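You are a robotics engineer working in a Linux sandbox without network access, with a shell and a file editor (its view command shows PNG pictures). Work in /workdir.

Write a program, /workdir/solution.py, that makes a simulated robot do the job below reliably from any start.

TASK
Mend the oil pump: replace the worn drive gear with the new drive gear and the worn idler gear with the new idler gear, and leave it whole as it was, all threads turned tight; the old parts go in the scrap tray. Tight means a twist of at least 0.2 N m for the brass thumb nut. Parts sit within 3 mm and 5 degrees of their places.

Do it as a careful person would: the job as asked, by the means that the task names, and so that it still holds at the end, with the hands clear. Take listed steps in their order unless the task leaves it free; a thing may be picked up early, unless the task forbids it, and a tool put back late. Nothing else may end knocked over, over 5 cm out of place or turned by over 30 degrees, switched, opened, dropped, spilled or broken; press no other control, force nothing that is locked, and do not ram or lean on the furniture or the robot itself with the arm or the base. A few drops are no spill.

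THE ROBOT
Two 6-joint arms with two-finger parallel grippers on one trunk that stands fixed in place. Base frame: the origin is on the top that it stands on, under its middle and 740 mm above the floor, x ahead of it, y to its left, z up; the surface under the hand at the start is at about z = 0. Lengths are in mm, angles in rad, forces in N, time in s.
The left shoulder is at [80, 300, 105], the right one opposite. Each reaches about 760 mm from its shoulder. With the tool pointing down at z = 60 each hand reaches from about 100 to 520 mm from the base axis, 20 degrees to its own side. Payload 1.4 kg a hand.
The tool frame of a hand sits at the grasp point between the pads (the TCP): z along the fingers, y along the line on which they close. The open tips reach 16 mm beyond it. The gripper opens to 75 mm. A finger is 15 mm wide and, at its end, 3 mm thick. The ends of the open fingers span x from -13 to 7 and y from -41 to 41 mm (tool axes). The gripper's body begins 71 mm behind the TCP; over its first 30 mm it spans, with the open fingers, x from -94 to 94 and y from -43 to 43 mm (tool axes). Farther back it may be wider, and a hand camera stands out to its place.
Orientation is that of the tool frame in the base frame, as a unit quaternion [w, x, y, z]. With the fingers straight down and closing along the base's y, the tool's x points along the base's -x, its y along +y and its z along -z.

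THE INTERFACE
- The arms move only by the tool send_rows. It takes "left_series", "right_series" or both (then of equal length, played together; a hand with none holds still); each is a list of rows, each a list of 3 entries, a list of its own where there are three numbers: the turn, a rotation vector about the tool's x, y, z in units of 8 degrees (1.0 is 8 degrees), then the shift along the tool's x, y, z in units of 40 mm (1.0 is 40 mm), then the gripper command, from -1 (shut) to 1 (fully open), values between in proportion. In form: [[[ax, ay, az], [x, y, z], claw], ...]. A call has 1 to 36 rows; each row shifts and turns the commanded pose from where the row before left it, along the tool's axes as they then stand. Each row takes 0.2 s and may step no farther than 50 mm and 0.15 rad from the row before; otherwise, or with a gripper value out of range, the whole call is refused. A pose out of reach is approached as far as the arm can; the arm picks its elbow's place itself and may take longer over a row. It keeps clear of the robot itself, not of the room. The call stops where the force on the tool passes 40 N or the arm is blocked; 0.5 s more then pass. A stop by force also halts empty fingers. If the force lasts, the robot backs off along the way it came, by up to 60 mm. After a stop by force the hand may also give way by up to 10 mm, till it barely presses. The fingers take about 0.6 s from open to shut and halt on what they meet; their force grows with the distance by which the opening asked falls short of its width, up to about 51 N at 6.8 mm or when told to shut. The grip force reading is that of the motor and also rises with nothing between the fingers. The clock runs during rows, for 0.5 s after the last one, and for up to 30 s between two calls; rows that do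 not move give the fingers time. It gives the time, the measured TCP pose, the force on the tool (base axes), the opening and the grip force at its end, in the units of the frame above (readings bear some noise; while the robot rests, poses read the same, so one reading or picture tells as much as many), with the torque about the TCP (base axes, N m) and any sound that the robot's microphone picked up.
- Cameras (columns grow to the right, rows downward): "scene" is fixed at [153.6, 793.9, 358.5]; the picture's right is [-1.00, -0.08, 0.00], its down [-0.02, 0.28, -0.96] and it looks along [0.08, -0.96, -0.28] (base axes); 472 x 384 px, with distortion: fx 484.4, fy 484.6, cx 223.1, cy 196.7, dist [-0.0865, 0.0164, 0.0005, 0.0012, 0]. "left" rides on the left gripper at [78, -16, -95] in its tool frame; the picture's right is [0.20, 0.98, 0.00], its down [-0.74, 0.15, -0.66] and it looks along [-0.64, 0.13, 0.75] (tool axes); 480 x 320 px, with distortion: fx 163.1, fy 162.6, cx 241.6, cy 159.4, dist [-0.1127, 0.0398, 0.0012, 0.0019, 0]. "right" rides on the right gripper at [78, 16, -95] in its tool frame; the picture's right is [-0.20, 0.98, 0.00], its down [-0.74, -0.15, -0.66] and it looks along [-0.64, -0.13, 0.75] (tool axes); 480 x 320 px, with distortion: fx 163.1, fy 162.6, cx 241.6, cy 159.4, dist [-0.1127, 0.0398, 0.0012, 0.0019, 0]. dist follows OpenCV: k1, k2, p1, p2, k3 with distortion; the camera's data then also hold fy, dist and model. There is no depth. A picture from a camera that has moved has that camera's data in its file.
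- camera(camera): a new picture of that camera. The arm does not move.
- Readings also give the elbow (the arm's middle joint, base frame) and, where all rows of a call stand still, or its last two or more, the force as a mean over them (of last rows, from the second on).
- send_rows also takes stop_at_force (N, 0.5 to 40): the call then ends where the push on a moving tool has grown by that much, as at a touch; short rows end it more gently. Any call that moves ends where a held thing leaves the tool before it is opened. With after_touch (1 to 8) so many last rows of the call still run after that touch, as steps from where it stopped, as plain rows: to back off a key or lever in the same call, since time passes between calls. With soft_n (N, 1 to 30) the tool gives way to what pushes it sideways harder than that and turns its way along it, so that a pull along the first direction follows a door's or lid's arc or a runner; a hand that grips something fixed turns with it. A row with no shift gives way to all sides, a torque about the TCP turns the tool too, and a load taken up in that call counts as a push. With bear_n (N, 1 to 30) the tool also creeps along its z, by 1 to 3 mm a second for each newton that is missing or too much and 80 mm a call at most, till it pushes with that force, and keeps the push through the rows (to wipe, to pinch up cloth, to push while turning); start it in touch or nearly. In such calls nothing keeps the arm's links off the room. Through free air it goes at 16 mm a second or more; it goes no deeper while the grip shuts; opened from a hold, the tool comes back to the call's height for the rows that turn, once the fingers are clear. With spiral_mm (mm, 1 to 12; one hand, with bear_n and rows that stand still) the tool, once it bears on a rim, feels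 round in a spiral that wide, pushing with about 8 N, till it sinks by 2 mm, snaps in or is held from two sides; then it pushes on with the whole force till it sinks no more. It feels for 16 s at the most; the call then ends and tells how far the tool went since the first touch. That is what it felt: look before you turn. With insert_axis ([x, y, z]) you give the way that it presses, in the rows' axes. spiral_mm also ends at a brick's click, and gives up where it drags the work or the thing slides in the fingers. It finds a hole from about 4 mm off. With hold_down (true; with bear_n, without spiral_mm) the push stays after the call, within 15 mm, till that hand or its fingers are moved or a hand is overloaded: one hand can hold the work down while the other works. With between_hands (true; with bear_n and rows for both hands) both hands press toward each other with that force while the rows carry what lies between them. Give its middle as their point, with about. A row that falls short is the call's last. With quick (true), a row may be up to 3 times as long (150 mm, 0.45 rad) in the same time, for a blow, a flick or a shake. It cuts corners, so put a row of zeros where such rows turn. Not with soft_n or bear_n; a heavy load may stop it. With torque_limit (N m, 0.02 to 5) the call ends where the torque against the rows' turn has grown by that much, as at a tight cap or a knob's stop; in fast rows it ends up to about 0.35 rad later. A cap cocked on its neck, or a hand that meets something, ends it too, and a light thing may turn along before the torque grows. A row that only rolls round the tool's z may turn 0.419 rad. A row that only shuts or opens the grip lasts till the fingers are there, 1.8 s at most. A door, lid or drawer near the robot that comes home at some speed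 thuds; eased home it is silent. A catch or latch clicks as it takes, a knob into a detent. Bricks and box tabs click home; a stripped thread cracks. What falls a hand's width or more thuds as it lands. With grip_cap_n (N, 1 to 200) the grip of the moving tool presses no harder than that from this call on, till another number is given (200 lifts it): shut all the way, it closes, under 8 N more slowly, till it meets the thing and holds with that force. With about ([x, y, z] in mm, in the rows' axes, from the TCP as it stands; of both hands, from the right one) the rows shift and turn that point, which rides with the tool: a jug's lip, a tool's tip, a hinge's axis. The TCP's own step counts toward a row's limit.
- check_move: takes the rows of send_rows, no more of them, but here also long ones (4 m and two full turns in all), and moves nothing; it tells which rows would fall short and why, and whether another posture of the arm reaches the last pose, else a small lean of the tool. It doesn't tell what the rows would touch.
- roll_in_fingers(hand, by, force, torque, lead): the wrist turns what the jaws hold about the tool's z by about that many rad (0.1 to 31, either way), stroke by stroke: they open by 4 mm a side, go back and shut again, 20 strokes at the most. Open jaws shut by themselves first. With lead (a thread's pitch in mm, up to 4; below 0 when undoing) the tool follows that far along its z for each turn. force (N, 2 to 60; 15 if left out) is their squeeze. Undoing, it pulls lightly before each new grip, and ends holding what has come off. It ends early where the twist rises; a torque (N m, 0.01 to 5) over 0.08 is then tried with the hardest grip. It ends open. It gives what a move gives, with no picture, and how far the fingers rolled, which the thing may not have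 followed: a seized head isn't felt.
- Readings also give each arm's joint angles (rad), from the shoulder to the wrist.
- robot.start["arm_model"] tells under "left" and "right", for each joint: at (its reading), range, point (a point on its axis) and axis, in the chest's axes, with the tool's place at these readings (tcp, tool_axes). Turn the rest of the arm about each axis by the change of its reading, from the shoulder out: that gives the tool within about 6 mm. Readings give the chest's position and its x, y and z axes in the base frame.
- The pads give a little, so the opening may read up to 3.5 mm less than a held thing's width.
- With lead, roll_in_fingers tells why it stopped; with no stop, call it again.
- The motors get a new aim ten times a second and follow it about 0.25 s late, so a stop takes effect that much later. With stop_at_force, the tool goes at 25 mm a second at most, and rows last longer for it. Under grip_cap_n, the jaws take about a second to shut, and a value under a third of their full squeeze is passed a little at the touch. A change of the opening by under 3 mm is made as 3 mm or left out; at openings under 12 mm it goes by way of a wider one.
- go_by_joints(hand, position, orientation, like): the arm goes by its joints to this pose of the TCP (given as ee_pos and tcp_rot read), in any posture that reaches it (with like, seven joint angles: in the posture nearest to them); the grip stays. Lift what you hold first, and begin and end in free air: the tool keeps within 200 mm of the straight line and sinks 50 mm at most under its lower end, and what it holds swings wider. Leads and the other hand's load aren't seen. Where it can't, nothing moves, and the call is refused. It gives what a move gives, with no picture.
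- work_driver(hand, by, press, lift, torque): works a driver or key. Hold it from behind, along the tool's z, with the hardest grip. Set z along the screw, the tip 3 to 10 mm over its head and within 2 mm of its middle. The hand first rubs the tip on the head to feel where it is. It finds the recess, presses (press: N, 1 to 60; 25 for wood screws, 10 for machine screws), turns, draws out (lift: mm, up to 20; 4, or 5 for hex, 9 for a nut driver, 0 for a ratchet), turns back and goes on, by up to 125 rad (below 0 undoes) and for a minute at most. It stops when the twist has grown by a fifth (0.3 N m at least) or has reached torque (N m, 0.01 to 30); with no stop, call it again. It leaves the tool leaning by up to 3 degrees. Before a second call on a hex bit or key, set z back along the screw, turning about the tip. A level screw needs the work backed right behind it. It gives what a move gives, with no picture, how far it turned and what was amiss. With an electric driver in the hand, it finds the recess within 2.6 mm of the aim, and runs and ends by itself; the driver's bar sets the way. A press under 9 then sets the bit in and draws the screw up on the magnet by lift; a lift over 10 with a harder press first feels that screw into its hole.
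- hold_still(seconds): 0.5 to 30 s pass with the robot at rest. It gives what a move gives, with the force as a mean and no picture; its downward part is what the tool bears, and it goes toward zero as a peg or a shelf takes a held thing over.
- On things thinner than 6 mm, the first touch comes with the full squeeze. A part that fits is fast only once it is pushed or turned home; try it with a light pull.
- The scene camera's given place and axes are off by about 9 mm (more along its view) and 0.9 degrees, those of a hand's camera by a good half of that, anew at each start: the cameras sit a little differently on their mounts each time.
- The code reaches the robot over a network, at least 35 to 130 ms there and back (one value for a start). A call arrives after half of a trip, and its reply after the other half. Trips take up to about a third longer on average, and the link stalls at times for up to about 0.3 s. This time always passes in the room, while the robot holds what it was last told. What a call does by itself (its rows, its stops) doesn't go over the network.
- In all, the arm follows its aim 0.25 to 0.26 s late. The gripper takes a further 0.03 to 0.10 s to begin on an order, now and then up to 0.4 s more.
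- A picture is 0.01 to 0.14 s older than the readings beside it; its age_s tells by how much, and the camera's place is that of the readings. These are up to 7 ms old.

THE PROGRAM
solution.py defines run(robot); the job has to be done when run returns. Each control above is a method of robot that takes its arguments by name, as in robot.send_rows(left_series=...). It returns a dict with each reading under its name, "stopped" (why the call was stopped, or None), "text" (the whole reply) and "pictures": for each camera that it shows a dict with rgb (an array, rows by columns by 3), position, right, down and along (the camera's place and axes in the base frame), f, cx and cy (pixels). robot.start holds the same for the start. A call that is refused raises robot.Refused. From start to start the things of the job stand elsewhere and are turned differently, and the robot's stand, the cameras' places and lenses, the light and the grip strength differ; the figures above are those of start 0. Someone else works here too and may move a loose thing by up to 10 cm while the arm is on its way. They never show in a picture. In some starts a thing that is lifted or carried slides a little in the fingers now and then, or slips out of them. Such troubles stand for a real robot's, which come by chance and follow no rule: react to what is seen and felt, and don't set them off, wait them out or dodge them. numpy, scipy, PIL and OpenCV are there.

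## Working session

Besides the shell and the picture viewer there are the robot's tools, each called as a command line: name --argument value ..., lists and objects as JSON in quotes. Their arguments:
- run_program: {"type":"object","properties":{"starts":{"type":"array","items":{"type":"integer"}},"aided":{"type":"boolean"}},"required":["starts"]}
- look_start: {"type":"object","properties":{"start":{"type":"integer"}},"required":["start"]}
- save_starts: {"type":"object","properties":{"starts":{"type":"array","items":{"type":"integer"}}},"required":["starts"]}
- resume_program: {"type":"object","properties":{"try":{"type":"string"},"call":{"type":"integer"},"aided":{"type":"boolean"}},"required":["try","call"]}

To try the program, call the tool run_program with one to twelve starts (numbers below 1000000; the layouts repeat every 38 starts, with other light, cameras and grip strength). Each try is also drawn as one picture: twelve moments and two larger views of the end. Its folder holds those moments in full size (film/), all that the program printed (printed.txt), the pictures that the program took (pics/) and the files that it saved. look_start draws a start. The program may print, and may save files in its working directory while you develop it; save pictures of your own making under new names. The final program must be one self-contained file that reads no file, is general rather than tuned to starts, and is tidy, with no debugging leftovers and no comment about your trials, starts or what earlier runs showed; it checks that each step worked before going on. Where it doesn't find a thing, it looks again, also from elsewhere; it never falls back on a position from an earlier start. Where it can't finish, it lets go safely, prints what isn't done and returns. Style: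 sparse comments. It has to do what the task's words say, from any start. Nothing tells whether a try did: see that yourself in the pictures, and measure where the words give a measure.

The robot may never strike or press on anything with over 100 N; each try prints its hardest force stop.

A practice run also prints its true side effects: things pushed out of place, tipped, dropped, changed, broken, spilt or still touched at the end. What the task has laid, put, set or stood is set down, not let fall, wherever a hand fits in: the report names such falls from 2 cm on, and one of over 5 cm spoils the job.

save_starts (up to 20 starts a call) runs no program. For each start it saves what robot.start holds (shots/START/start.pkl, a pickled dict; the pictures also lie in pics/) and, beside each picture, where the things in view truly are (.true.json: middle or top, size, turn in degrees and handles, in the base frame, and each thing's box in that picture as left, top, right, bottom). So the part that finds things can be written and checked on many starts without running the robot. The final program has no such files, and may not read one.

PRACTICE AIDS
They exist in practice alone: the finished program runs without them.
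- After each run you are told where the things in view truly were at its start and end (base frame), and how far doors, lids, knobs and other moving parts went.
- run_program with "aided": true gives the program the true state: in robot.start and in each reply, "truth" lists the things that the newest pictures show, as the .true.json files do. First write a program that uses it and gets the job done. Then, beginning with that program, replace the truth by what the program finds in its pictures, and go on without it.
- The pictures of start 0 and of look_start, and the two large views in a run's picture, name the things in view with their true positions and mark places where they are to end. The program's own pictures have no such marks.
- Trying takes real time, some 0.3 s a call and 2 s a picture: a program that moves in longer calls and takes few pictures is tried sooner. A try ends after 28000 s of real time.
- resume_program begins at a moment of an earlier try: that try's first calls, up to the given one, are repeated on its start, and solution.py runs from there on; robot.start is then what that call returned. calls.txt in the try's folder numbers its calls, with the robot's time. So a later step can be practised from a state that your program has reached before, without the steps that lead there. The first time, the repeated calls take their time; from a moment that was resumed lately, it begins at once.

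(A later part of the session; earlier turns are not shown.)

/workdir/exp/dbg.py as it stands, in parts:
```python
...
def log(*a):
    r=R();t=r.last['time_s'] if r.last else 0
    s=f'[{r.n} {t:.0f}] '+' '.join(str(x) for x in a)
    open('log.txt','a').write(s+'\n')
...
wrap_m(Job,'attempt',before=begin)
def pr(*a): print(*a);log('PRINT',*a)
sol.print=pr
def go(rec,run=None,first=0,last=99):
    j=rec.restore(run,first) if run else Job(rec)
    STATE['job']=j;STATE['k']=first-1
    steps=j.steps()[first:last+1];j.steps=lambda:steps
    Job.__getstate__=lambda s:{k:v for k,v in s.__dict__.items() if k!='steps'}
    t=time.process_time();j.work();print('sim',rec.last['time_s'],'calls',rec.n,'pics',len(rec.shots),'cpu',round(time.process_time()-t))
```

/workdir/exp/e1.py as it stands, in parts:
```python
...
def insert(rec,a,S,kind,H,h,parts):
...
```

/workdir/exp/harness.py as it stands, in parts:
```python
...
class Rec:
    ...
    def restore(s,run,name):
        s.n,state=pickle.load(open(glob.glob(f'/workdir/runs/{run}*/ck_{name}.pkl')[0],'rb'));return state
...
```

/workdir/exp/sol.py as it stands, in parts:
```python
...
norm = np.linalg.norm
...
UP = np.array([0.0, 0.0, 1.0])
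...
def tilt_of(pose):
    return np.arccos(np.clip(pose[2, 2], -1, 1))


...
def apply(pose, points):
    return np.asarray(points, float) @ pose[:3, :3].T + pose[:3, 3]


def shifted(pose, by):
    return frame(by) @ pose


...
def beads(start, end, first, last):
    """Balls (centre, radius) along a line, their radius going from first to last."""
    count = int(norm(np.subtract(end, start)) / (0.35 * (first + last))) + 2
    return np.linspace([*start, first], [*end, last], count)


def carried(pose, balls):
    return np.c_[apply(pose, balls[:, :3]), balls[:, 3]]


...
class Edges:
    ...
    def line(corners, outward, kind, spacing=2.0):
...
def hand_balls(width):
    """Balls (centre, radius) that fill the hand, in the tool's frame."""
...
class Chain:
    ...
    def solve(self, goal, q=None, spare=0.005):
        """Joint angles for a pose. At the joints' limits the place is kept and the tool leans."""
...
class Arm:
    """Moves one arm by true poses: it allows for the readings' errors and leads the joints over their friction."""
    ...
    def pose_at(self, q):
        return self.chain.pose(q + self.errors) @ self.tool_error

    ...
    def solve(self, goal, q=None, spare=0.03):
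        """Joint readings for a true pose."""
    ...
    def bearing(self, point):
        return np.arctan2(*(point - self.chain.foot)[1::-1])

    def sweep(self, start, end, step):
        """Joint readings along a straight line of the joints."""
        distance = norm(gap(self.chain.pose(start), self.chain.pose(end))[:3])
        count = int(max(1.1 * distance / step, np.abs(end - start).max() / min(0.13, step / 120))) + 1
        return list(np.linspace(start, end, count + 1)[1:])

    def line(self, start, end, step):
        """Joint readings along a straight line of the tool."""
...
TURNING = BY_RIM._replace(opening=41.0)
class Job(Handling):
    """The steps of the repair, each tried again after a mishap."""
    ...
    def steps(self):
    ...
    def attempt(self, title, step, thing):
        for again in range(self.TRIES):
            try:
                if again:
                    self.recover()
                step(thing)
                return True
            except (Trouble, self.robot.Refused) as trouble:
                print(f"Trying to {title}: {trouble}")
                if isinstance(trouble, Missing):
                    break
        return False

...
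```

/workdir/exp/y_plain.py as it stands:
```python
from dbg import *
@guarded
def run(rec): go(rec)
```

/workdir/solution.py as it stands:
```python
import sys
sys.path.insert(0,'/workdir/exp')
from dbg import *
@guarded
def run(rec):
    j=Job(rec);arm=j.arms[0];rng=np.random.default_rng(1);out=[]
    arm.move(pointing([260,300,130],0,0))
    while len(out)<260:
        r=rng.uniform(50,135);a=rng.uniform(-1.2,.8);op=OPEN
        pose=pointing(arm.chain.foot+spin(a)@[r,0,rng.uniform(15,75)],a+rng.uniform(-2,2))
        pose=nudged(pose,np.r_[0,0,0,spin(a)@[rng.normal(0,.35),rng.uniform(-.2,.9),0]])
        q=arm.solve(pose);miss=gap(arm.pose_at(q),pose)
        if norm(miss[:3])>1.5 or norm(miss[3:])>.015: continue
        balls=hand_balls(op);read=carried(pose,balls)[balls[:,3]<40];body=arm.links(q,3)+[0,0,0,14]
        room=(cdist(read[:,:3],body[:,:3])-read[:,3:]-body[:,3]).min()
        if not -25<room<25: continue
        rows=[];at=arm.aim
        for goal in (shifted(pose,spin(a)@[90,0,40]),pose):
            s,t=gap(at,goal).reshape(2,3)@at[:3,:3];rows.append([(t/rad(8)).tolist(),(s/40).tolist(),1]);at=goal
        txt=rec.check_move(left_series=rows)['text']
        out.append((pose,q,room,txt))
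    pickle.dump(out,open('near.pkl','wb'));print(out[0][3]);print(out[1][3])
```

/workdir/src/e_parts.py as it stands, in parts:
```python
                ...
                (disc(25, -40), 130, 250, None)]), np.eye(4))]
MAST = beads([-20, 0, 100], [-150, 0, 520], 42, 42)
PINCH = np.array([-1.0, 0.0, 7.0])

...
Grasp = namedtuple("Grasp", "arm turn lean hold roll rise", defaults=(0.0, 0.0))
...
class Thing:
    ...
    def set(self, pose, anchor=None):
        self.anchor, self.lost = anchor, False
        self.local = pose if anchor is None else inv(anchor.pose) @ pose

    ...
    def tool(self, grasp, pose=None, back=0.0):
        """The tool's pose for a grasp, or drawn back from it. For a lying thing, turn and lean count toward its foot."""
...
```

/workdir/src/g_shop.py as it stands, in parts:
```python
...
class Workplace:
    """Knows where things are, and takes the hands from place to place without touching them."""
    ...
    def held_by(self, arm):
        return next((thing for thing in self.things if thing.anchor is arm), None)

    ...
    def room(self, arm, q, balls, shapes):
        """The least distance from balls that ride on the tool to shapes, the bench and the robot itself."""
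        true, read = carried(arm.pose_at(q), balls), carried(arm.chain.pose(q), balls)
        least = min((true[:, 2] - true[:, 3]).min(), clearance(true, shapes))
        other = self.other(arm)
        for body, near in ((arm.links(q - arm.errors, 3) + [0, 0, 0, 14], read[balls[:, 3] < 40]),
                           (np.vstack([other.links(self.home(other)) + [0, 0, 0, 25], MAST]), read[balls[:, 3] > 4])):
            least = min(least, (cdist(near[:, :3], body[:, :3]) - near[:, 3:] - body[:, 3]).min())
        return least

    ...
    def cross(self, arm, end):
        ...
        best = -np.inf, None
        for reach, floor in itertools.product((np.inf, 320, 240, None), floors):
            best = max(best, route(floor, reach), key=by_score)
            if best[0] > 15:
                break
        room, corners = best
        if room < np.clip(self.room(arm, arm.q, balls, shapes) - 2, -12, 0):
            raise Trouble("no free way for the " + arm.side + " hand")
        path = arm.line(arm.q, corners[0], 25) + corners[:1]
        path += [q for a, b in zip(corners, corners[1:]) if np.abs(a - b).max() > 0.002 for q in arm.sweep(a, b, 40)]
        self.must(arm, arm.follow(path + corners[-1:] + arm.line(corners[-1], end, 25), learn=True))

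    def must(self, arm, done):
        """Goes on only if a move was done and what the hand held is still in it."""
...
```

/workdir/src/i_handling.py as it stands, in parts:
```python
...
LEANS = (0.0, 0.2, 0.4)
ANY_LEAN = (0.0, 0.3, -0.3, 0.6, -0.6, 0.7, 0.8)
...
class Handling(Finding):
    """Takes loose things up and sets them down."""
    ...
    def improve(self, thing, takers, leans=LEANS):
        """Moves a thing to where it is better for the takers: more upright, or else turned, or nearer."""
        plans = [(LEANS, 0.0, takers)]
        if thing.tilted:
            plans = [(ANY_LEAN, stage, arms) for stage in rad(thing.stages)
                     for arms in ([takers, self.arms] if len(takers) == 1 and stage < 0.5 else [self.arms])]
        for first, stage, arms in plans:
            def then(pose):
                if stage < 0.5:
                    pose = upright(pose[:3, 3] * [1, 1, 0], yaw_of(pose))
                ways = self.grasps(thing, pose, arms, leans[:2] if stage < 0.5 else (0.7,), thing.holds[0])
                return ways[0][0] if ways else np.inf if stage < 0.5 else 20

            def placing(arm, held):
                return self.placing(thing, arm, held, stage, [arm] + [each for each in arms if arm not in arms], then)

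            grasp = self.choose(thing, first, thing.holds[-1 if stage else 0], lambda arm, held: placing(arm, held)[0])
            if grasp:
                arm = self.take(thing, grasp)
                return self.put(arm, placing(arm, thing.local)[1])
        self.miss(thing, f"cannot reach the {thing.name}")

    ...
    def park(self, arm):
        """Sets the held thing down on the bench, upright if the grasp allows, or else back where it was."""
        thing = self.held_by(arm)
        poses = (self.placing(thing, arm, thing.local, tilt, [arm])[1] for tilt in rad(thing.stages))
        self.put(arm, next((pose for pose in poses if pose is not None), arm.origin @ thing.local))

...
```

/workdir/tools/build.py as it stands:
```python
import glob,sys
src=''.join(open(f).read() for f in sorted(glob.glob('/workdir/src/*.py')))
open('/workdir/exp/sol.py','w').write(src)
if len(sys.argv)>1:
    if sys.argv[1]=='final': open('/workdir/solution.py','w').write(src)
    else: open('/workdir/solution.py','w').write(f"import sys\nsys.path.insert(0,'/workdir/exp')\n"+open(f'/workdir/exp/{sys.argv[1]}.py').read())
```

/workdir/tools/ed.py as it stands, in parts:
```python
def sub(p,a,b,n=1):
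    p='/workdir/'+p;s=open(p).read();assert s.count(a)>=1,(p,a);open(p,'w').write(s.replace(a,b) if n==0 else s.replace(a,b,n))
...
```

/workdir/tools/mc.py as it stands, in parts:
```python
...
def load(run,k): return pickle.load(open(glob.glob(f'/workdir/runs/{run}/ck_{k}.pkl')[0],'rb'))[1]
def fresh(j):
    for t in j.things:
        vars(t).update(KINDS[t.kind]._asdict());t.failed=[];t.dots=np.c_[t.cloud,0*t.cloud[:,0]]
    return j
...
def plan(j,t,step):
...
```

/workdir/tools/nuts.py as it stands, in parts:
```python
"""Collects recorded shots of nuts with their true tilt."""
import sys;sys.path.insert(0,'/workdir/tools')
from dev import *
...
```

```bash
cd /workdir && cat tools/slips.py tools/ed.py tools/mc.py && python3 tools/slips.py 2>&1 | tail -50; python3 - <<'E'
import json,glob,collections
c=collections.defaultdict(list)
for f in glob.glob('/workdir/shots/*/pics/*.true.json'):
    d=json.load(open(f))
    for t in (d if isinstance(d,list) else d.get('things',[])):
        c[t['name']].append(t)
for k,v in c.items(): print(k,len(v),{a:b for a,b in v[0].items() if a in('size','centre','foot_top_z','top')})
E
```

```text
import glob,re,numpy as np,sys
n=0;runs=0
for f in sorted(glob.glob('/workdir/runs/0[3-9]*/log.txt')):
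    run=f.split('/')[-2]
    if run<(sys.argv[1] if len(sys.argv)>1 else '032') or run[:3]=='040': continue
    L=open(f).read().split('\n');runs+=1
    for i,l in enumerate(L):
        if 'PRINT' in l and 'slipped' in l:
            stop=next((x for x in L[i-1:i-4:-1] if 'STOP' in x),'')
            p=re.search(r'STOP \w+ \[([^\]]*)\]',stop);p=np.array(p[1].split(),float)[:3] if p else np.zeros(3)
            pick=next((x for x in L[i::-1] if 'held #' in x),'');a=re.search(r' at \[([^\]]*)\]',pick);a=np.array(a[1].split(),float)[:3] if a else np.zeros(3)
            t=next((re.search(r'T\[([^\]]*)\] z(\S+) y\S+ t(\d+)',x) for x in L[i:i+60] if 'FOUND' in x),None)
            e=np.array(t[1].split(','),float) if t else np.full(2,np.nan)
            print(run,l.split(': the ')[-1][:-12].ljust(16),'step',l.split('to ')[1][:9].ljust(9),'tcp',p.round(0),'went',round(np.linalg.norm(p-a)),'rolled',np.linalg.norm(e-p[:2]).round(0),t and ('z'+t[2]+' t'+t[3]))
            n+=1
print(n,'slips in',runs)
def sub(p,a,b,n=1):
    p='/workdir/'+p;s=open(p).read();assert s.count(a)>=1,(p,a);open(p,'w').write(s.replace(a,b) if n==0 else s.replace(a,b,n))
def between(p,a,b,new):
    p='/workdir/'+p;s=open(p).read();i=s.index(a);j=s.index(b,i) if b else len(s);open(p,'w').write(s[:i]+new+s[j:])
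"""mc.py RUN step kind n seed: how often the planner finds a first move for a randomly dropped thing."""
import sys;sys.path.insert(0,'/workdir/exp')
import sol,harness,pickle,glob,time
from sol import *
np.set_printoptions(precision=1,suppress=True,linewidth=190)
class Stop(Exception): pass
Shape.hollows=[]
def load(run,k): return pickle.load(open(glob.glob(f'/workdir/runs/{run}/ck_{k}.pkl')[0],'rb'))[1]
def fresh(j):
    for t in j.things:
        vars(t).update(KINDS[t.kind]._asdict());t.failed=[];t.dots=np.c_[t.cloud,0*t.cloud[:,0]]
    return j
def sample(j,t,rng):
    lev=j.levels()
    while True:
        p=j.survey.pose[:3,3]+np.r_[rng.normal(0,110,2),0];cell=tuple(((p-BENCH[0,0])[:2]/CELL).round().astype(int))
        if p[0]<30 or norm(p[:2]-j.survey.pose[:2,3])>260: continue
        tilt=rng.choice({'nut':[0,90,180],'drive':[90,90,120],'idler':[90,90,38],'cover':[0]}[t.kind])
        pose=t.resting(np.r_[p[:2],lev[cell]],spin(rng.uniform(0,6.28))@rot([0,rad(tilt),0]))
        pts=np.c_[apply(pose,t.cloud),np.zeros(len(t.cloud))]
        if lev[cell]<20 and clearance(pts,j.shapes(t))>-.5 and min(a.reach(p) for a in j.arms)>90 and clearance(pts,[(s,at@frame(-20*np.array([1,0,0]))) for s,at in j.fixtures[1:]])>0: return pose,tilt
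def plan(j,t,step):
    "Plays the planning with perfect moves; returns the moves."
    moves=[]
    def take(s,thing,g):
        moves.append(f'{g.arm.side[0]}{g.hold.width:.0f}/{g.lean}/{g.roll}/{g.rise}');thing.origin=thing.pose;thing.hold=g.hold
        thing.anchor,thing.local=g.arm,inv(thing.tool(g))@thing.pose
        if sys._getframe(1).f_code.co_name=='fetch': raise Stop
        return g.arm
    def put(s,arm,pose,anchor=None):
        thing=s.held_by(arm)
        if pose is None: raise Trouble('no place')
        tilt=np.degrees(tilt_of(pose));moves.append(f'->{tilt:.0f}')
        if tilt<30: pose=upright(pose[:3,3]*[1,1,0],yaw_of(pose))
        thing.set(pose)
    Handling.take,Handling.put=take,put
    try: step(t)
    except Stop: return True,moves
    except Trouble as e: return False,moves+[str(e)]
if __name__=='__main__':
    run,k,n=sys.argv[1],int(sys.argv[2]),int(sys.argv[3]);rng=np.random.default_rng(int(sys.argv[4]) if len(sys.argv)>4 else 0)
    ok=0;t0=time.time()
    for i in range(n):
        j=fresh(load(run,k));_,step,t=j.steps()[k]
        pose,tilt=sample(j,t,rng);t.set(pose);p=t.place
        r,moves=plan(j,t,step);ok+=r
        if not r or '-v' in sys.argv: print(run[9:],t.name,p,tilt,round(np.degrees(np.arctan2(*pose[1::-1,2]))),r,*moves)
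    print(run,t.name,ok,'of',n,f'{(time.time()-t0)/n:.0f}s each')
032_start4 worn idler gear  step scrap the tcp [ 321. -159.  123.] went 211 rolled nan None
033_start3 new drive gear   step fit the n tcp [313.  90. 166.] went 266 rolled nan None
033_start4 new drive gear   step fit the n tcp [384. -66. 178.] went 168 rolled nan None
033_start4 thumb nut        step screw a t tcp [ 265. -112.  128.] went 121 rolled nan None
034_start3 worn idler gear  step scrap the tcp [221. -71. 111.] went 250 rolled nan None
034_start3 cover            step put the c tcp [ 264. -392.  118.] went 113 rolled nan None
034_start4 worn idler gear  step scrap the tcp [ 324. -178.  183.] went 109 rolled nan None
035_start12 thumb nut        step unscrew a tcp [0. 0. 0.] went 211 rolled 203.0 z8.0 t180
037_start11 thumb nut        step unscrew a tcp [191. -45.  61.] went 219 rolled 87.0 z0.0 t180
037_start11 cover            step take the  tcp [ 345. -411.  151.] went 268 rolled 33.0 z-3.0 t16
037_start13 new idler gear   step fit the n tcp [240. 252. 153.] went 121 rolled 113.0 z-16.0 t130
037_start13 new idler gear   step fit the n tcp [202.  62.  72.] went 20 rolled 130.0 z-7.0 t90
037_start28 cover            step take the  tcp [ 277. -192.  150.] went 178 rolled 51.0 z0.0 t21
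037_start7 thumb nut        step screw a t tcp [ 288. -203.   50.] went 172 rolled 14.0 z0.0 t0
038_start18 thumb nut        step unscrew a tcp [0. 0. 0.] went 255 rolled 60.0 z0.0 t180
038_start18 thumb nut        step unscrew a tcp [0. 0. 0.] went 281 rolled 402.0 z0.0 t90
038_start18 worn drive gear  step scrap the tcp [0. 0. 0.] went 243 rolled 504.0 z-7.0 t90
038_start21 thumb nut        step unscrew a tcp [216. 103. 177.] went 60 rolled 175.0 z0.0 t180
038_start21 thumb nut        step unscrew a tcp [0. 0. 0.] went 260 rolled 130.0 z0.0 t180
038_start21 cover            step take the  tcp [0. 0. 0.] went 253 rolled 220.0 z69.0 t0
038_start21 worn drive gear  step scrap the tcp [0. 0. 0.] went 240 rolled 221.0 z35.0 t0
038_start6 thumb nut        step unscrew a tcp [0. 0. 0.] went 345 rolled 331.0 z78.0 t6
038_start6 thumb nut        step unscrew a tcp [0. 0. 0.] went 395 rolled 248.0 z0.0 t0
038_start6 cover            step take the  tcp [0. 0. 0.] went 364 rolled 353.0 z69.0 t0
038_start6 worn drive gear  step scrap the tcp [0. 0. 0.] went 351 rolled 476.0 z-2.0 t90
038_start9 thumb nut        step unscrew a tcp [0. 0. 0.] went 369 rolled 387.0 z8.0 t0
038_start9 cover            step take the  tcp [0. 0. 0.] went 338 rolled 487.0 z-5.0 t163
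038_start9 worn drive gear  step scrap the tcp [0. 0. 0.] went 326 rolled 421.0 z0.0 t90
038_start9 new idler gear   step fit the n tcp [0. 0. 0.] went 377 rolled 367.0 z0.0 t90
039_start11 thumb nut        step unscrew a tcp [200. -64.  59.] went 201 rolled 6.0 z0.0 t0
039_start28 cover            step take the  tcp [ 131. -101.  124.] went 174 rolled 11.0 z69.0 t0
039_start28 cover            step take the  tcp [ 132. -102.  124.] went 173 rolled 12.0 z69.0 t0
041_start32 thumb nut        step screw a t tcp [216.  69. 139.] went 169 rolled 83.0 z0.0 t180
041_start32 thumb nut        step screw a t tcp [0. 0. 0.] went 252 rolled 446.0 z0.0 t176
041_start33 cover            step take the  tcp [ 318. -169.  155.] went 266 rolled 70.0 z3.0 t19
041_start33 worn idler gear  step scrap the tcp [198.  17. 161.] went 89 rolled 34.0 z40.0 t43
042_start34 thumb nut        step screw a t tcp [150. 106.  53.] went 178 rolled 12.0 z0.0 t0
042_start70 new drive gear   step fit the n tcp [198.  79. 176.] went 191 rolled 197.0 z-3.0 t90
38 slips in 44
new drive gear 111 {'centre': [296.0, 327.0, 34.0], 'size': [38.0, 36.0, 68.0], 'foot_top_z': [0.0, 68.0]}
new idler gear 108 {'centre': [44.0, 84.0, 25.0], 'size': [38.0, 36.0, 49.0], 'foot_top_z': [0.0, 49.0]}
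pump cover 114 {'centre': [220.0, -50.0, 79.0], 'size': [146.0, 54.0, 18.0], 'foot_top_z': [69.0, 88.0]}
brass thumb nut 222 {'centre': [220.0, 12.0, 95.0], 'size': [27.0, 27.0, 16.0], 'foot_top_z': [87.0, 103.0]}
worn drive gear 111 {'centre': [220.0, -34.0, 69.0], 'size': [38.0, 36.0, 68.0], 'foot_top_z': [35.0, 103.0]}
scrap tray 210 {'top': [356.0, -298.0, 4.0], 'size': [140.0, 120.0]}
leaflet 114 {'centre': [513.0, 37.0, 133.0], 'size': [420.0, 193.0, 265.0], 'foot_top_z': [0.0, 265.0]}
exhaust valve box 27 {'centre': [60.0, -550.0, 14.0], 'size': [105.0, 28.0, 28.0], 'foot_top_z': [0.0, 28.0]}
```

```bash
cd /workdir && cat src/b_vision.py | sed -n '1,230p'
```

```text
# ---------------------------------------------------------------- pictures and edge fitting

ANY, BRASS, YELLOW_IN, YELLOW_OUT, DARK_IN, RED_IN = range(6)


class Picture:
    """A picture as three maps (light, yellow, red) with its lens and the camera's pose."""

    def __init__(self, raw, pose=None):
        self.rgb = np.asarray(raw["rgb"])
        r, g, b = np.moveaxis(self.rgb.astype(np.float32), 2, 0)
        total = r + g + b + 30
        self.maps = np.dstack([2 * np.sqrt(total / 300), 2 * (r + g - 2 * b) / total, 3 * (r - g) / total])
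        self.focal = np.array([raw["f"], raw.get("fy", raw["f"])], float)
        self.centre = np.array([raw["cx"], raw["cy"]], float)
        self.dist = np.array(raw.get("dist", [0] * 5), float)
        self.size = np.array(self.rgb.shape[1::-1])
        if pose is None:
            u, _, v = np.linalg.svd(np.array([raw["right"], raw["down"], raw["along"]]).T)
            pose = frame(raw["position"], u @ v)
        self.pose = pose
        self.hand = []

    @property
    def eye(self):
        return self.pose[:3, 3]

    @cached_property
    def grain(self):
        """The direction across the edge at each pixel, as a doubled angle; short where the picture is plain."""
        down, right = np.gradient(cv2.GaussianBlur(self.maps, (0, 0), 0.6), axis=(0, 1))
        xx, yy, xy = (right * right).sum(2), (down * down).sum(2), (right * down).sum(2)
        return np.dstack([xx - yy, 2 * xy]) / (xx + yy + 3 * np.percentile(xx + yy, 30) + 0.01 ** 2)[..., None]

    def project(self, points):
        """Pixels of points; those behind the camera or far to its side land outside the picture."""
        local = (np.asarray(points, float) - self.eye) @ self.pose[:3, :3]
        depth = np.maximum(local[..., 2], 1e-3)
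        x, y = local[..., 0] / depth, local[..., 1] / depth
        k1, k2, p1, p2 = self.dist[:4]
        r = np.minimum(x * x + y * y, 4.0)
        s = 1 + k1 * r + k2 * r * r
        bent = np.stack([x * s + 2 * p1 * x * y + p2 * r + 2 * p2 * np.minimum(x * x, 4),
                         y * s + 2 * p2 * x * y + p1 * r + 2 * p1 * np.minimum(y * y, 4)], -1)
        pixels = bent * self.focal + self.centre
        return np.where((local[..., 2:] > 5) & (np.abs(x) + np.abs(y) < 5)[..., None], pixels, -999.0)

    def rays(self, pixels):
        lens = np.array([[self.focal[0], 0, self.centre[0]], [0, self.focal[1], self.centre[1]], [0, 0, 1]])
        flat = cv2.undistortPointsIter(np.asarray(pixels, float).reshape(-1, 1, 2), lens, self.dist, None, None,
                                       (3, 30, 1e-7)).reshape(-1, 2)
        return np.c_[flat, np.ones(len(flat))] @ self.pose[:3, :3].T

    def on_level(self, pixels, z):
        rays = self.rays(pixels)
        return self.eye + rays * ((z - self.eye[2]) / np.minimum(rays[:, 2], -1e-3))[:, None]

    def shows(self, pixels, border=3):
        return ((pixels > border) & (pixels < self.size - 1 - border)).all(-1)

    def read(self, pixels, image=None):
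        image = self.maps if image is None else image
        flat = np.asarray(pixels, np.float32).reshape(-1, 2)
        rows = -(-len(flat) // 1024)
        padded = np.zeros((rows * 1024, 2), np.float32)
        padded[:len(flat)] = flat
        values = cv2.remap(image, padded.reshape(rows, 1024, 2), None, cv2.INTER_LINEAR,
                           borderMode=cv2.BORDER_REPLICATE)
        return values.reshape(rows * 1024, -1)[:len(flat)].reshape(np.shape(pixels)[:-1] + image.shape[2:])

    def uncovered(self, balls):
        """A map that is 1 where none of the balls (centre, radius) shows."""
        pixels = grid(np.arange(1.5, self.size[1], 4), np.arange(1.5, self.size[0], 4))[..., ::-1]
        centres = balls[:, :3] - self.eye
        reach = (centres ** 2).sum(1) - balls[:, 3] ** 2
        covered = (unit(self.rays(pixels)) @ centres[reach > 0].T > np.sqrt(reach[reach > 0])).any(1)
        free = cv2.erode((~covered).reshape(pixels.shape[:2]).astype(np.float32), np.ones((3, 3)))
        return cv2.resize(free, tuple(self.size))


class Edges:
    """Points on edges, each with the edge's direction (inside to its left) and its kind."""

    def __init__(self, points, along, outward, kind):
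        self.points, self.along, self.outward = (np.asarray(a, float) for a in (points, along, outward))
        self.kind = np.broadcast_to(kind, len(self.points))

    @staticmethod
    def join(parts):
        return Edges(*(np.concatenate([getattr(p, key) for p in parts])
                       for key in ("points", "along", "outward", "kind")))

    @staticmethod
    def line(corners, outward, kind, spacing=2.0):
        corners = np.asarray(corners, float)
        length = np.r_[0, np.cumsum(norm(np.diff(corners, axis=0), axis=1))]
        count = max(1, round(length[-1] / spacing))
        at = (np.arange(count) + 0.5) * length[-1] / count

        def sample(s):
            return np.stack([np.interp(s, length, c) for c in corners.T], -1)

        along = unit(sample(at + 0.3) - sample(at - 0.3))
        out = np.cross(along, UP) if outward is None else np.broadcast_to(outward, along.shape)
        return Edges(sample(at), along, out, kind)

    def __len__(self):
        return len(self.points)

    def __getitem__(self, which):
        return Edges(self.points[which], self.along[which], self.outward[which], self.kind[which])

    def moved(self, pose):
        axes = pose[:3, :3].T
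        return Edges(apply(pose, self.points), self.along @ axes, self.outward @ axes, self.kind)

    def in_picture(self, picture):
        """Pixels and outward normals."""
        pixels = picture.project(self.points)
        along = unit(picture.project(self.points + 0.1 * self.along) - pixels)
        normals = along[:, ::-1] * [1, -1]
        side = ((picture.project(self.points + 0.1 * self.outward) - pixels) * normals).sum(1)
        return pixels, normals * np.where(side < 0, -1, 1)[:, None]


def contrast(change, kind):
    """How much a change of the maps from inside to outside looks like an edge of that kind."""
    light, yellow, red = np.moveaxis(change, -1, 0)
    plain = np.sqrt(light ** 2 + 0.5 * yellow ** 2 + 0.5 * red ** 2)
    return np.select([kind == BRASS, kind == YELLOW_IN, kind == YELLOW_OUT, kind == DARK_IN, kind == RED_IN],
                     [np.maximum(-yellow, 0.5 * plain), -yellow, yellow, light, -red], plain).clip(0)


def seek(picture, pixels, normals, kind, reach):
    """Offset along each normal to the best edge within reach, and that edge's contrast."""
    steps = np.arange(-reach - 1.5, reach + 1.51, 0.5)
    line = pixels[:, None] + steps[:, None] * normals[:, None]
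    across = 0.7 * normals[:, None, ::-1] * [1, -1]
    profile = (picture.read(line - across) + picture.read(line + across)) / 2
    strength = contrast(profile[:, 4:] - profile[:, :-4], kind[:, None])
    before, here, after = strength[:, :-2], strength[:, 1:-1], strength[:, 2:]
    steps = steps[3:-3]
    peaks = np.where((here >= before) & (here > after), here, 0)
    best = (np.sqrt(peaks) * np.exp(-0.5 * (steps / reach) ** 2)).argmax(1)
    rows = np.arange(len(best))
    before, here, after = before[rows, best], here[rows, best], after[rows, best]
    fine = 0.25 * (after - before) / np.maximum(2 * here - before - after, 1e-6)
    return steps[best] + fine.clip(-0.3, 0.3), peaks[rows, best]


class Fit:
    """A fitted pose, the information on it (as of nudged) and the share of its edges that were found."""

    def __init__(self, pose, information, support, count):
        self.pose, self.information, self.support, self.count = pose, information, support, count


def fit_edges(pose, views, spread, reaches=(4, 3, 2, 1.5, 1.5)):
    """Fits a pose to edges. views: (picture, function of the pose that gives the visible edges in its frame).

    spread is the covariance of the first guess.
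    """
    guess, prior = pose, inv(spread)
    information, found, count, shown = np.zeros((6, 6)), 0.0, 0, None
    for turn, reach in enumerate(reaches):
        if turn % 2 == 0:
            shown = [edges(pose) for _, edges in views]
        slopes, offsets, weights = [np.zeros((0, 6))], [np.zeros(0)], [np.zeros(0)]
        for (picture, _), local in zip(views, shown):
            if not len(local):
                continue
            edges = local.moved(pose)
            pixels, normals = edges.in_picture(picture)
            offset, strength = seek(picture, pixels, normals, edges.kind, reach)
            pull = np.stack([((picture.project(edges.points + 0.1 * e) - pixels) * normals).sum(1) / 0.1
                             for e in np.eye(3)], -1)
            slopes.append(np.c_[pull, np.cross(edges.points - pose[:3, 3], pull)])
            offsets.append(offset)
            weights.append((strength / 0.2 - 0.15).clip(0, 1) * picture.shows(pixels))
        slope, offset, weight = np.concatenate(slopes), np.concatenate(offsets), np.concatenate(weights)
        step, back = np.zeros(6), gap(pose, guess)
        for scale in (reach, 0.5 * reach, 0.35 * reach, 0.35 * reach):
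            trust = weight / (1 + ((offset - slope @ step) / scale) ** 2) ** 2
            information = (slope.T * trust) @ slope / (0.8 * reach) ** 2
            step = np.linalg.solve(information + prior, (slope.T * trust) @ offset / (0.8 * reach) ** 2 + prior @ back)
        pose = nudged(pose, step)
        count = len(offset)
        found = (np.minimum(3 * weight, 1) * (np.abs(offset - slope @ step) < 0.8)).sum()
    return Fit(pose, information, found / max(count, 1), count)


def doubled(normals):
    x, y = normals.T
    return np.c_[x * x - y * y, 2 * x * y]


def agreement(picture, pixels, normals):
    return (picture.read(pixels, picture.grain) * doubled(normals)).sum(-1) * picture.shows(pixels)


def likeness(pose, view):
    """How well a picture's edges run along those of a view: near 0 by chance, 1 at best."""
    edges = view[1](pose).moved(pose)
    return agreement(view[0], *edges.in_picture(view[0])).sum() / max(len(edges), 40) if len(edges) else 0.0


def slide(pose, view, reach):
    """The pose, moved across the line of sight by up to reach, at which a view's edges show best."""
    picture, edges = view[0], view[1](pose).moved(pose)
    if len(edges) < 10:
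        return pose
    edges = edges[::1 + len(edges) // 300]
    pixels, normals = edges.in_picture(picture)
    middle = edges.points.mean(0)
    centre, depth = picture.project(middle), (middle - picture.eye) @ picture.pose[:3, 2]
    span = int(reach * picture.focal[0] / depth) + 1
    steps = np.linspace(-span, span, min(2 * span + 1, 41))
    shifts = np.array(list(itertools.product(steps, steps)))
    at, across = pixels + shifts[:, None], normals * (0.6 + steps[1] - steps[0])
    strength = contrast(picture.read(at + across) - picture.read(at - across), edges.kind)
    score = (np.minimum(strength, 0.4) * np.where(edges.kind == ANY, 0.6, 1) * picture.shows(at)).sum(1)
    best = shifts[(score * (1 - 0.1 * (norm(shifts, axis=1) / span) ** 2)).argmax()]
    return shifted(pose, picture.eye + depth * picture.rays(centre + best)[0] - middle)


def spread_of(shift, turn):
    """A covariance from standard deviations in mm and degrees."""
    return np.diag(np.r_[np.broadcast_to(shift, 3), rad(np.broadcast_to(turn, 3))] ** 2 + 1e-12)
```

```bash
cd /workdir && sed -n '1,120p' src/c_shapes.py; cat exp/harness.py
```

```text
# ---------------------------------------------------------------- shapes

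def disc(radius, x=0.0, y=0.0):
    a = np.linspace(0, 2 * np.pi, 48, endpoint=False)
    return np.c_[x + radius * np.cos(a), y + radius * np.sin(a)]


def box(x0, x1, y0, y1):
    return np.array([[x0, y0], [x1, y0], [x1, y1], [x0, y1]], float)


def hull(*outlines):
    return cv2.convexHull(np.vstack(outlines).astype(np.float32))[:, 0].astype(float)


def rim(outline, z, kind=ANY, spacing=2.0):
    closed = np.vstack([outline, outline[:1]])
    return Edges.line(np.c_[closed, np.full(len(closed), z)], None, kind, spacing)


class Shape:
    """Upright prisms (outline, foot, top, kind of its outline or None), further rims, and holes (outline, floor)."""

    GRID = 0.25

    def __init__(self, prisms, rims=(), holes=(), spacing=1.5):
        self.prisms, self.rims = prisms, list(rims)
        self.ends = [(rim(outline, z, kind, spacing), outward) for outline, foot, top, kind in prisms
                     if kind is not None for z, outward in ((top, 1), (foot, -1))]
        self.solids = [(rim(hull(outline), 0, spacing=6), foot, top) for outline, foot, top, _ in prisms]
        self.hollows = [(rim(outline, 0, spacing=6), floor) for outline, floor in holes]
        self.cloud = np.vstack([side.points + z * UP for side, *ends in self.solids for z in ends])
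        corners = np.vstack([p[0] for p in prisms])
        self.low = np.r_[corners.min(0) - 2, min(p[1] for p in prisms)]
        self.high = np.r_[corners.max(0) + 2, max(p[2] for p in prisms)]
        cells = tuple(np.ceil((self.high - self.low)[1::-1] / self.GRID).astype(int) + 1)
        self.foot, self.top = np.full(cells, 1e3, np.float32), np.full(cells, -1e3, np.float32)
        for outline, foot, top, _ in prisms:
            inside = self.raster(outline)
            self.foot[inside] = np.minimum(self.foot[inside], foot)
            self.top[inside] = np.maximum(self.top[inside], top)
        for outline, floor in holes:
            inside = self.raster(outline)
            self.top[inside] = np.minimum(self.top[inside], floor)
        kernel = cv2.getStructuringElement(cv2.MORPH_ELLIPSE, (5, 5))
        self.top, self.foot = cv2.erode(self.top, kernel) - 0.3, cv2.dilate(self.foot, kernel) - 0.01

    def raster(self, outline):
        mask = np.zeros(self.top.shape, np.uint8)
        cv2.fillPoly(mask, [np.round((outline - self.low[:2]) / self.GRID * 16).astype(np.int32)], 1, shift=4)
        return mask > 0

    def holds(self, points):
        i = ((points[..., 0] - self.low[0]) / self.GRID + 0.5).clip(0, self.top.shape[1] - 1).astype(int)
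        j = ((points[..., 1] - self.low[1]) / self.GRID + 0.5).clip(0, self.top.shape[0] - 1).astype(int)
        return (points[..., 2] < self.top[j, i]) & (points[..., 2] > self.foot[j, i])

    def distance(self, points):
        """About how far points are from the shape, below 0 inside it."""
        def beyond(side):
            return (points @ side.outward.T - (side.points * side.outward).sum(1)).max(1)

        least = np.inf
        for side, foot, top in self.solids:
            across, above = beyond(side), np.maximum(foot - points[:, 2], points[:, 2] - top)
            least = np.minimum(least, np.hypot(across.clip(0), above.clip(0)) + np.maximum(across, above).clip(None, 0))
        for side, floor in self.hollows:
            least = np.maximum(least, np.minimum(-beyond(side), points[:, 2] - floor))
        return least

    def edges(self, eye):
        """Rims, and the upright lines where flanks turn away from the eye."""
        parts = list(self.rims)
        for edges, outward in self.ends:
            flank = ((eye - edges.points) * edges.outward).sum(1) > 0
            face = (eye[2] - edges.points[0, 2]) * outward > 0
            parts.append(edges[flank | face if edges.kind[0] == ANY else flank ^ face])
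        for outline, foot, top, kind in self.prisms:
            if kind is None:
                continue
            sides = np.roll(outline, -1, 0) - outline
            normals = unit(sides[:, ::-1] * [1, -1])
            facing = ((eye[:2] - outline) * normals).sum(1) > 0
            convex = (np.roll(normals, 1, 0) * sides).sum(1) < 0
            for i in np.flatnonzero((facing != np.roll(facing, 1)) & convex):
                ends = [[*outline[i], foot + 0.7], [*outline[i], top - 0.7]]
                parts.append(Edges.line(ends, [*(normals[i] + normals[i - 1]), 0], kind, 1.5))
        return Edges.join(parts)


def clearance(balls, shapes):
    """The least distance from balls (centre, radius) to shapes (shape, pose), up to 40."""
    least = 40.0
    for shape, pose in shapes:
        local = apply(inv(pose), balls[:, :3])
        near = norm(np.maximum(shape.low - local, local - shape.high).clip(0), axis=1) - balls[:, 3] < least
        if near.any():
            least = min(least, (shape.distance(local[near]) - balls[near, 3]).min())
    return least


def hidden(points, eye, shape, pose):
    """Which points a shape at that pose hides from the eye."""
    back = inv(pose)
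    points, eye = apply(back, points), apply(back, eye)
    ray = eye - points
    ray[np.abs(ray) < 1e-6] = 1e-6
    a, b = (shape.low - points) / ray, (shape.high - points) / ray
    enter, leave = np.minimum(a, b).max(1).clip(0), np.maximum(a, b).min(1).clip(None, 1)
    result = np.zeros(len(points), bool)
    through = np.flatnonzero(leave > enter)
    if len(through):
        at = enter[through, None] + (leave - enter)[through, None] * np.linspace(0, 1, 70) ** 1.5
        result[through] = shape.holds(points[through, None] + at[..., None] * ray[through, None]).any(1)
    return result


class Finger:
    """The finger on the +y side of the tool, its pad at y = 0."""
"""Development only: records calls, keeps checkpoints."""
import pickle,glob,os,json,traceback,numpy as np
np.set_printoptions(precision=2,suppress=True,linewidth=200)
DEG=np.array([1,1,1,57.296,57.296,57.296])
REC=None
def _rec(): return REC
class Rec:
    def __init__(s,robot):
        global REC
        REC=s;s.robot=robot;s.start=robot.start;s.Refused=robot.Refused;s.n=0;s.log=[];s.shots=[];s.truth={};s.last=None
        s.seen(robot.start)
    def __reduce__(s): return (_rec,())
    def seen(s,r):
        t=r.get('truth')
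        if t: s.raw_truth=t
    def __getattr__(s,name):
        f=getattr(s.robot,name)
        def call(**k):
            r=f(**k);s.n+=1;s.seen(r)
            s.log.append((s.n,name,k,{a:b for a,b in r.items() if a!='pictures'}))
            if name!='camera' and 'time_s' in r: s.last=r
            return r
        return call
    def keep(s,tag,picture,**k):
        s.shots.append(dict(tag=tag,n=s.n,rgb=picture.rgb,pose=picture.pose.copy(),raw=dict(f=picture.focal[0],fy=picture.focal[1],cx=picture.centre[0],cy=picture.centre[1],dist=picture.dist),hand=list(picture.hand),truth=getattr(s,'raw_truth',None),**k))
    def checkpoint(s,name,state):
        pickle.dump((s.n,state),open(f'ck_{name}.pkl','wb'));print('CHECKPOINT',name,'call',s.n)
    def restore(s,run,name):
        s.n,state=pickle.load(open(glob.glob(f'/workdir/runs/{run}*/ck_{name}.pkl')[0],'rb'));return state
    def save(s): pickle.dump(dict(log=s.log,shots=s.shots),open('data.pkl','wb'))
def guarded(f):
    def run(robot):
        rec=Rec(robot)
        try: f(rec)
        except Exception: print(traceback.format_exc())
        finally: rec.save()
    return run
def show(tag,a,goal=None):
    from sol import gap
    r=a.reply;h=a.side
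    print(f"[{REC.n} {r['time_s']}] {tag} {h[0]}",a.pose[:3,3],'' if goal is None else gap(goal,a.pose)*DEG,'F',r[h+'_force'],r[h+'_torque'],'w',r[h+'_width'],r[h+'_grip_force'],r['stopped'] or '')
def extra(r):
    "the reply's text without the plain readings"
    return ' | '.join(l for l in r['text'].split('\n') if not l.startswith(('left_','right_','chest','time_s')))
def tr(*names):
    for t in REC.raw_truth:
        if any(n in t['name'] for n in names): print('      truth',t['name'],t.get('centre',t.get('top')),'yaw',t.get('yaw'),'tilt',t.get('tilt'),t.get('foot_top_z'))
```

```bash
cd /workdir && python3 - <<'E'
import sys;sys.path.insert(0,'/workdir/tools')
from ed import *
sub('src/e_parts.py','''MAST = beads([-20, 0, 100], [-150, 0, 520], 42, 42)
''','''STAND = np.vstack([beads([-20, 0, 100], [-150, 0, 520], 42, 42)]
                  + [beads([60, side * 210, 0], [60, side * 390, 0], 52, 52) for side in (1, -1)])
''')
sub('src/g_shop.py','+ [0, 0, 0, 25], MAST]','+ [0, 0, 0, 25], STAND]')
sub('src/g_shop.py','''        path = arm.line(arm.q, corners[0], 25) + corners[:1]
        path += [q for a, b in zip(corners, corners[1:]) if np.abs(a - b).max() > 0.002 for q in arm.sweep(a, b, 40)]
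        self.must(arm, arm.follow(path + corners[-1:] + arm.line(corners[-1], end, 25), learn=True))
''','''        legs = [arm.sweep(a, b, 40) for a, b in zip(corners, corners[1:]) if np.abs(a - b).max() > 0.002]
        path = sum(legs, corners[:1])
        if held:
            path = self.lowered(arm, path, end, balls, shapes)
        path = arm.line(arm.q, path[0], 25) + path + path[-1:] + arm.line(path[-1], end, 25)
        self.must(arm, arm.follow(path, learn=True))

    def lowered(self, arm, path, end, balls, shapes):
        """The same way across, as low as there is room for, so that what slips out doesn't fall far."""
        loose = [thing for thing in self.things if thing.anchor not in (arm, self.survey)]
        poses, drops, order = [arm.pose_at(q) for q in path], np.zeros(len(path)), np.arange(len(path))
        for i, pose in enumerate(poses):
            tops = [thing.top for thing in loose if norm((thing.place - pose[:3, 3])[:2]) < 140]
            for drop in np.arange(10, carried(pose, balls)[:, 2].min() - max([28, *tops]) - 14, 10):
                if self.room(arm, arm.solve(shifted(pose, -drop * UP), path[i]), balls, shapes) < 22:
                    break
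                drops[i] = drop
        for i, q in ((0, arm.q), (-1, end)):
            drops[i] = min(drops[i], poses[i][2, 3] - arm.pose_at(q)[2, 3])
        drops = (drops + 24 * np.abs(order - order[:, None])).min(1)
        return [arm.solve(shifted(pose, -drop * UP), q) for pose, drop, q in zip(poses, drops, path)]
''')
sub('src/e_parts.py','''    @property
    def shapes(self):''','''    @property
    def top(self):
        return apply(self.pose, self.cloud)[:, 2].max()

    @property
    def shapes(self):''')
sub('src/i_handling.py','plans = [(LEANS, 0.0, takers)]','plans = [(LEANS, 0.0, takers), (ANY_LEAN, 0.0, self.arms)]')
E
python3 tools/build.py y
cat > tools/carry.py <<'E'
"""carry.py RUN..: mean height of what is carried, with and without lowering."""
import sys;sys.path.insert(0,'/workdir/tools')
from mc import *
def trial(run,k,low):
    j=fresh(load(run,k));_,step,t=j.steps()[k];out=[]
    def close_on(s,thing,g):
        g.arm.q=g.arm.solve(thing.tool(g));thing.hold=g.hold;g.arm.width=g.hold.width;s.active=g.arm
    def lift(s,arm,thing,h):
        arm.origin=arm.pose;thing.set(thing.pose,arm);arm.q=arm.solve(shifted(arm.pose,h*UP),arm.q)
    def follow(arm,path,**k):
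        h=j.held_by(arm);P=np.array([apply(arm.pose_at(q)@h.local,h.cloud) for q in [arm.q]+path])
        d=norm(np.diff(P.mean(1),axis=0),axis=1);z=P[:,:,2].min(1)
        balls=np.vstack([hand_balls(round(arm.width)),carried(h.local,h.dots)])
        fine=[q for a,b in zip(path,path[1:]) for q in np.linspace(a,b,4)]
        out.append((d.sum(),(d*(z[1:]+z[:-1])/2).sum()/d.sum(),min(j.room(arm,q,balls,j.shapes(h)) for q in fine),z));raise Stop
    Handling.close_on,Handling.lift,Arm.follow=close_on,lift,follow
    Workplace.lowered=LOW if low else lambda s,arm,path,*a:path
    try:
        if k in(1,2):
            arm=j.arms[int(t.pose[1,3]<0)];t.local=shifted(t.local,10*UP);close_on(j,t,Grasp(arm,arm.bearing(t.place),0,TURNING));lift(j,arm,t,18);j.park(arm)
        else: step(t)
    except Stop: return out[0]
LOW=Workplace.lowered
for run in sys.argv[1:]:
    for k in (1,3,4,6,7,8,9):
        a,b=trial(run,k,0),trial(run,k,1);print(run,k,np.round(a[:3]),np.round(b[:3]),b[3].round().astype(int))
E
time python3 tools/carry.py 042_start34 042_start58 042_start74
```

```text
042_start34 1 [170.  92.  18.] [166.  80.  18.] [115 115 115 115 102  78  62  65  65  65  50  36]
042_start34 3 [527. 119.  23.] [469.  74.  23.] [105 125 125 126 126 103  79  56  48  48  48  47  47  46  46  45  45  36]
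042_start34 4 [357. 103.  18.] [354.  67.  18.] [ 77  91 105 105 105  85  62  46  46  46  45  53  77  77  77]
042_start34 6 [313.  93.  30.] [294.  71.  24.] [ 33  45  45  48  72  65  69  63  76 100 114 114 114]
042_start34 7 [224. 102.  15.] [203.  99.  15.] [ 35  57  57  88 117 119 120 118 114 114 114]
042_start34 8 [478. 102.  21.] [477.  93.  21.] [ 31  46  61  61  89  93  86  90  93  96  89  92  85  94 120 123 125 125 125]
042_start34 9 [183.  94.  19.] [176.  77.  19.] [ 34  45  45  47  49  51  44  46  47  49  51  53  55  66  68  80  91 103 114 115 117 118 118 118]
042_start58 1 [173.  91.  17.] [156.  78.  17.] [115 115 115 110  80  47  45  45  36]
042_start58 3 [289. 112.  25.] [232.  96.  24.] [105 125 125 128 119  95  70  45  45  36]
042_start58 4 [336. 103.  18.] [339.  76.  17.] [ 77  91 105 105 105 105 105  81  57  45  45  55  55  78  78  78]
042_start58 6 [186.  94.  17.] [173.  85.  17.] [ 39  45  45  46  77 107 111 114 114 114 114]
042_start58 7 [383. 119.  23.] [318.  87.  21.] [ 36  45  45  49  51  75 100 123 121 129 115 115 114]
042_start58 8 [238.  96.  18.] [222.  80.  15.] [ 33  45  45  44  54  85 116 121 125 125 125]
042_start58 9 [174.  90.  17.] [171.  77.  17.] [ 35  45  45  48  51  54  47  65  92  95 108 110 113 115 118 118 118]
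042_start74 1 [169.  91.  17.] [148.  80.  17.] [115 115 115 113  99  73  55  45  45  36]
042_start74 3 [241. 109.  24.] [194.  96.  20.] [105 125 125 127 104  79  53  53  36]
042_start74 4 [488. 109.  18.] [486.  62.  18.] [ 77  91 105 105 107  89  67  44  43  44  45  45  44  44  43  51  49  52  74  74  74]
042_start74 6 [216.  90.  26.] [195.  74.  21.] [ 35  45  45  51  53  82 108 114 114 114]
042_start74 7 [448. 104.  18.] [429.  82.  18.] [ 35  45  45  46  63  88 109 100  77  64  89 113 114 114 114]
042_start74 8 [187.  95.  15.] [167.  84.  13.] [ 35  45  45  57  88 117 125 125 125]
042_start74 9 [184.  93.  19.] [177.  77.  19.] [ 33  45  45  47  49  51  43  45  47  49  51  53  54  66  68  79  91 102 114 115 117 118 118 118]
real	0m39.900s
user	0m37.709s
sys	0m0.564s
```

```bash
cd /workdir && python3 - <<'E'
import sys;sys.path.insert(0,'/workdir/tools')
from ed import *
sub('src/j_job.py','except (Trouble, self.robot.Refused) as trouble:','except Exception as trouble:  # also a refused call, or a fit that breaks down')
sub('exp/dbg.py','def go(rec,run=None,first=0,last=99):\n    j=rec.restore(run,first) if run else Job(rec)','def go(rec,run=None,first=0,last=99,ck=None):\n    j=rec.restore(run,first if ck is None else ck) if run else Job(rec)')
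sub('exp/dbg.py',"def pr(*a): print(*a);log('PRINT',*a)","def pr(*a):\n    print(*a);log('PRINT',*a)\n    if sys.exc_info()[0] and not issubclass(sys.exc_info()[0],Trouble): print(traceback.format_exc()[-900:])")
import pickle
sys.path.insert(0,'/workdir/exp')
import sol,harness
print(pickle.load(open('runs/042_start70/ck_7.pkl','rb'))[0])
E
cat > exp/y.py <<'E'
from dbg import *
@guarded
def run(rec): go(rec,'042_start70',6,7,ck=7)
E
python3 tools/build.py y; tail -3 runs/042_start70/calls.txt; python3 - <<'E'
import sys;sys.path.insert(0,'/workdir/tools')
from mc import *
j=fresh(load('042_start70',7));_,step,t=j.steps()[6];print(t.lost,t.place,np.degrees(tilt_of(t.pose)));t.lost=False
print(plan(j,t,step))
E
```

```text
479
480 1257.2 s send_rows
481 1258.7 s send_rows
482 1261.9 s send_rows
True [151.1 315.3  15.1] 90.64431054738183
(True, ['l37/0.0/0.7/7', '->88', 'l11/0.6/0/0', '->0', 'l11/0.0/0/0'])
```

```bash
cd /workdir && tail -12 runs/042_start70/log.txt | cut -c1-220; sed -n 474,482p runs/042_start70/calls.txt
```

```text
[456 1158]  choose new drive gear None 4.2s
[456 1158]  choose new drive gear None 4.4s
[456 1158] PRINT Trying to fit the new drive gear: cannot reach the new drive gear
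[479 1234]   judge #129 new drive gear [156. 316.   0.] 1 0.6s spare -0.15 [0.11 0.05 0.01] [144. 317.  20.] tilt 2 [-0.33 -0.36 -0.34 -0.36]
[479 1234]   judge #129 new drive gear [156. 316.   0.] 12 11.7s spare 0.17 [0.41 0.52 0.5 ] [151. 315.  15.] tilt 91 [ 0.67 -0.56 -0.08 -0.28]
[479 1234]  FOUND [('new drive gear', array([151., 315.,  15.]), 91, 'NoneType', 'T[154.0, 316.0] z-7.0 y-99.0 t90')]
[479 1234]  choose new drive gear None 2.8s
[479 1234]  choose new drive gear None 3.9s
[479 1234]  choose new drive gear None 4.0s
[479 1234] PRINT Trying to fit the new drive gear: cannot reach the new drive gear
[479 1234] STEP clear the hands
[482 1262] PRINT Not done: fit the new drive gear; fit the new idler gear; put the cover on; screw a thumb nut tight; screw a thumb nut tight; see that the pump is whole
474 1227.0 s send_rows
475 1227.8 s send_rows
476 1227.9 s camera
477 1232.8 s send_rows
478 1233.6 s send_rows
479 1233.6 s camera
480 1257.2 s send_rows
481 1258.7 s send_rows
482 1261.9 s send_rows
```

resume_program --try "042_start70" --call 479 --aided true

```text
start 70: the program ran to its end; ended at 1605 s after 187 calls; force stops 1, the hardest at 40 N; side effects: none; picture: runs/044_start70/film.png
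truly, at the start (base frame, mm): new drive gear middle [158.0, 193.0, 34.0], turned 39.0 degrees; new idler gear middle [94.0, 11.0, 25.0], turned -41.0 degrees; pump cover middle [220.0, 0.0, 79.0], turned -90.0 degrees; brass thumb nut middle [220.0, 62.0, 95.0], turned -90.0 degrees; brass thumb nut middle [220.0, -62.0, 95.0], turned -90.0 degrees; worn drive gear middle [220.0, 16.0, 69.0], turned -90.0 degrees; scrap tray top [241.0, -330.0, 4.0], turned -105.0 degrees; scrap tray middle [241.0, -330.0, 15.0], turned -105.0 degrees; leaflet middle [527.0, -113.0, 133.0], turned -78.0 degrees
truly, at the end (base frame, mm): new drive gear middle [220.0, 16.0, 69.0], turned 91.0 degrees; new idler gear middle [220.0, -16.0, 60.0], turned -37.0 degrees; pump cover middle [377.0, 233.0, 9.0], turned -64.0 degrees; brass thumb nut middle [329.0, 130.0, 8.0], turned -71.0 degrees; brass thumb nut middle [218.0, -162.0, 8.0], turned -110.0 degrees; worn drive gear middle [221.0, -355.0, 38.0], turned -173.0 degrees; worn idler gear middle [269.0, -306.0, 29.0], turned -27.0 degrees; scrap tray top [241.0, -330.0, 4.0], turned -105.0 degrees; scrap tray middle [241.0, -330.0, 15.0], turned -105.0 degrees; exhaust valve box middle [-40.0, -400.0, 14.0], turned -96.0 degrees
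Trying to fit the new drive gear: the new drive gear needs another grasp
The pump is mended.
sim 1604.5 calls 666 pics 44 cpu 64
```

```bash
cd /workdir && grep -E "STOP|PRINT|choose|put |let go|FOUND|SOUND" runs/044_start70/log.txt | cut -c1-200; cp exp/y_plain.py exp/y.py; python3 tools/build.py y
```

```text
[500 1283]  FOUND [('new drive gear', array([155., 319.,  18.]), 96, 'NoneType', 'T[154.0, 316.0] z-7.0 y-99.0 t90')]
[500 1283]  choose new drive gear None 2.2s
[500 1283]  choose new drive gear ('left', 0.0, 0.3, 37.0, 0.7, 7) 4.7s
[503 1308] PRINT Trying to fit the new drive gear: the new drive gear needs another grasp
[505 1312]  choose new drive gear None 2.5s
[505 1312]  choose new drive gear ('left', 0.0, -0.3, 37.0, 0.7, 7) 4.2s
[544 1373]  put left (array([241.9, 146.4,  18. , -56.9,  -6.3, 175. ]), 88)
[550 1391]  let go [248.2 141.7  14.3 -56.9  -6.5 176.4] [1.8 0.8 9.4]
[574 1439]  FOUND [('new drive gear', array([226., 152.,  21.]), 90, 'NoneType', 'T[222.0, 147.0] z-7.0 y-84.0 t90')]
[574 1439]  choose new drive gear ('left', 3.14, 0.6, 11.0, 0, 0) 6.4s
[586 1481]  put left (array([104. ,  96. ,   0. ,  -0. ,  -0. , -13.1]), 0)
[591 1503]  let go [104.3  89.4   1.   -0.8   1.2 -13.3] [-2.4  2.1  6.9]
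[595 1507]  choose new drive gear ('left', np.float64(5.11), 0.0, 11.0, 0, 0) 0.9s
[630 1553]  let go [219.3  19.6  33.6  -0.5   1.1 -15.5] [ 1.2 -0.3  0.6]
[633 1557]  choose new idler gear ('left', np.float64(4.71), 0.2, 11.0, 0, 0) 0.8s
[660 1590]  let go [220.2 -11.5  34.7  -0.4   0.3   0.6] [ 1.2 -1.6 -1. ]
[666 1604] PRINT The pump is mended.
```

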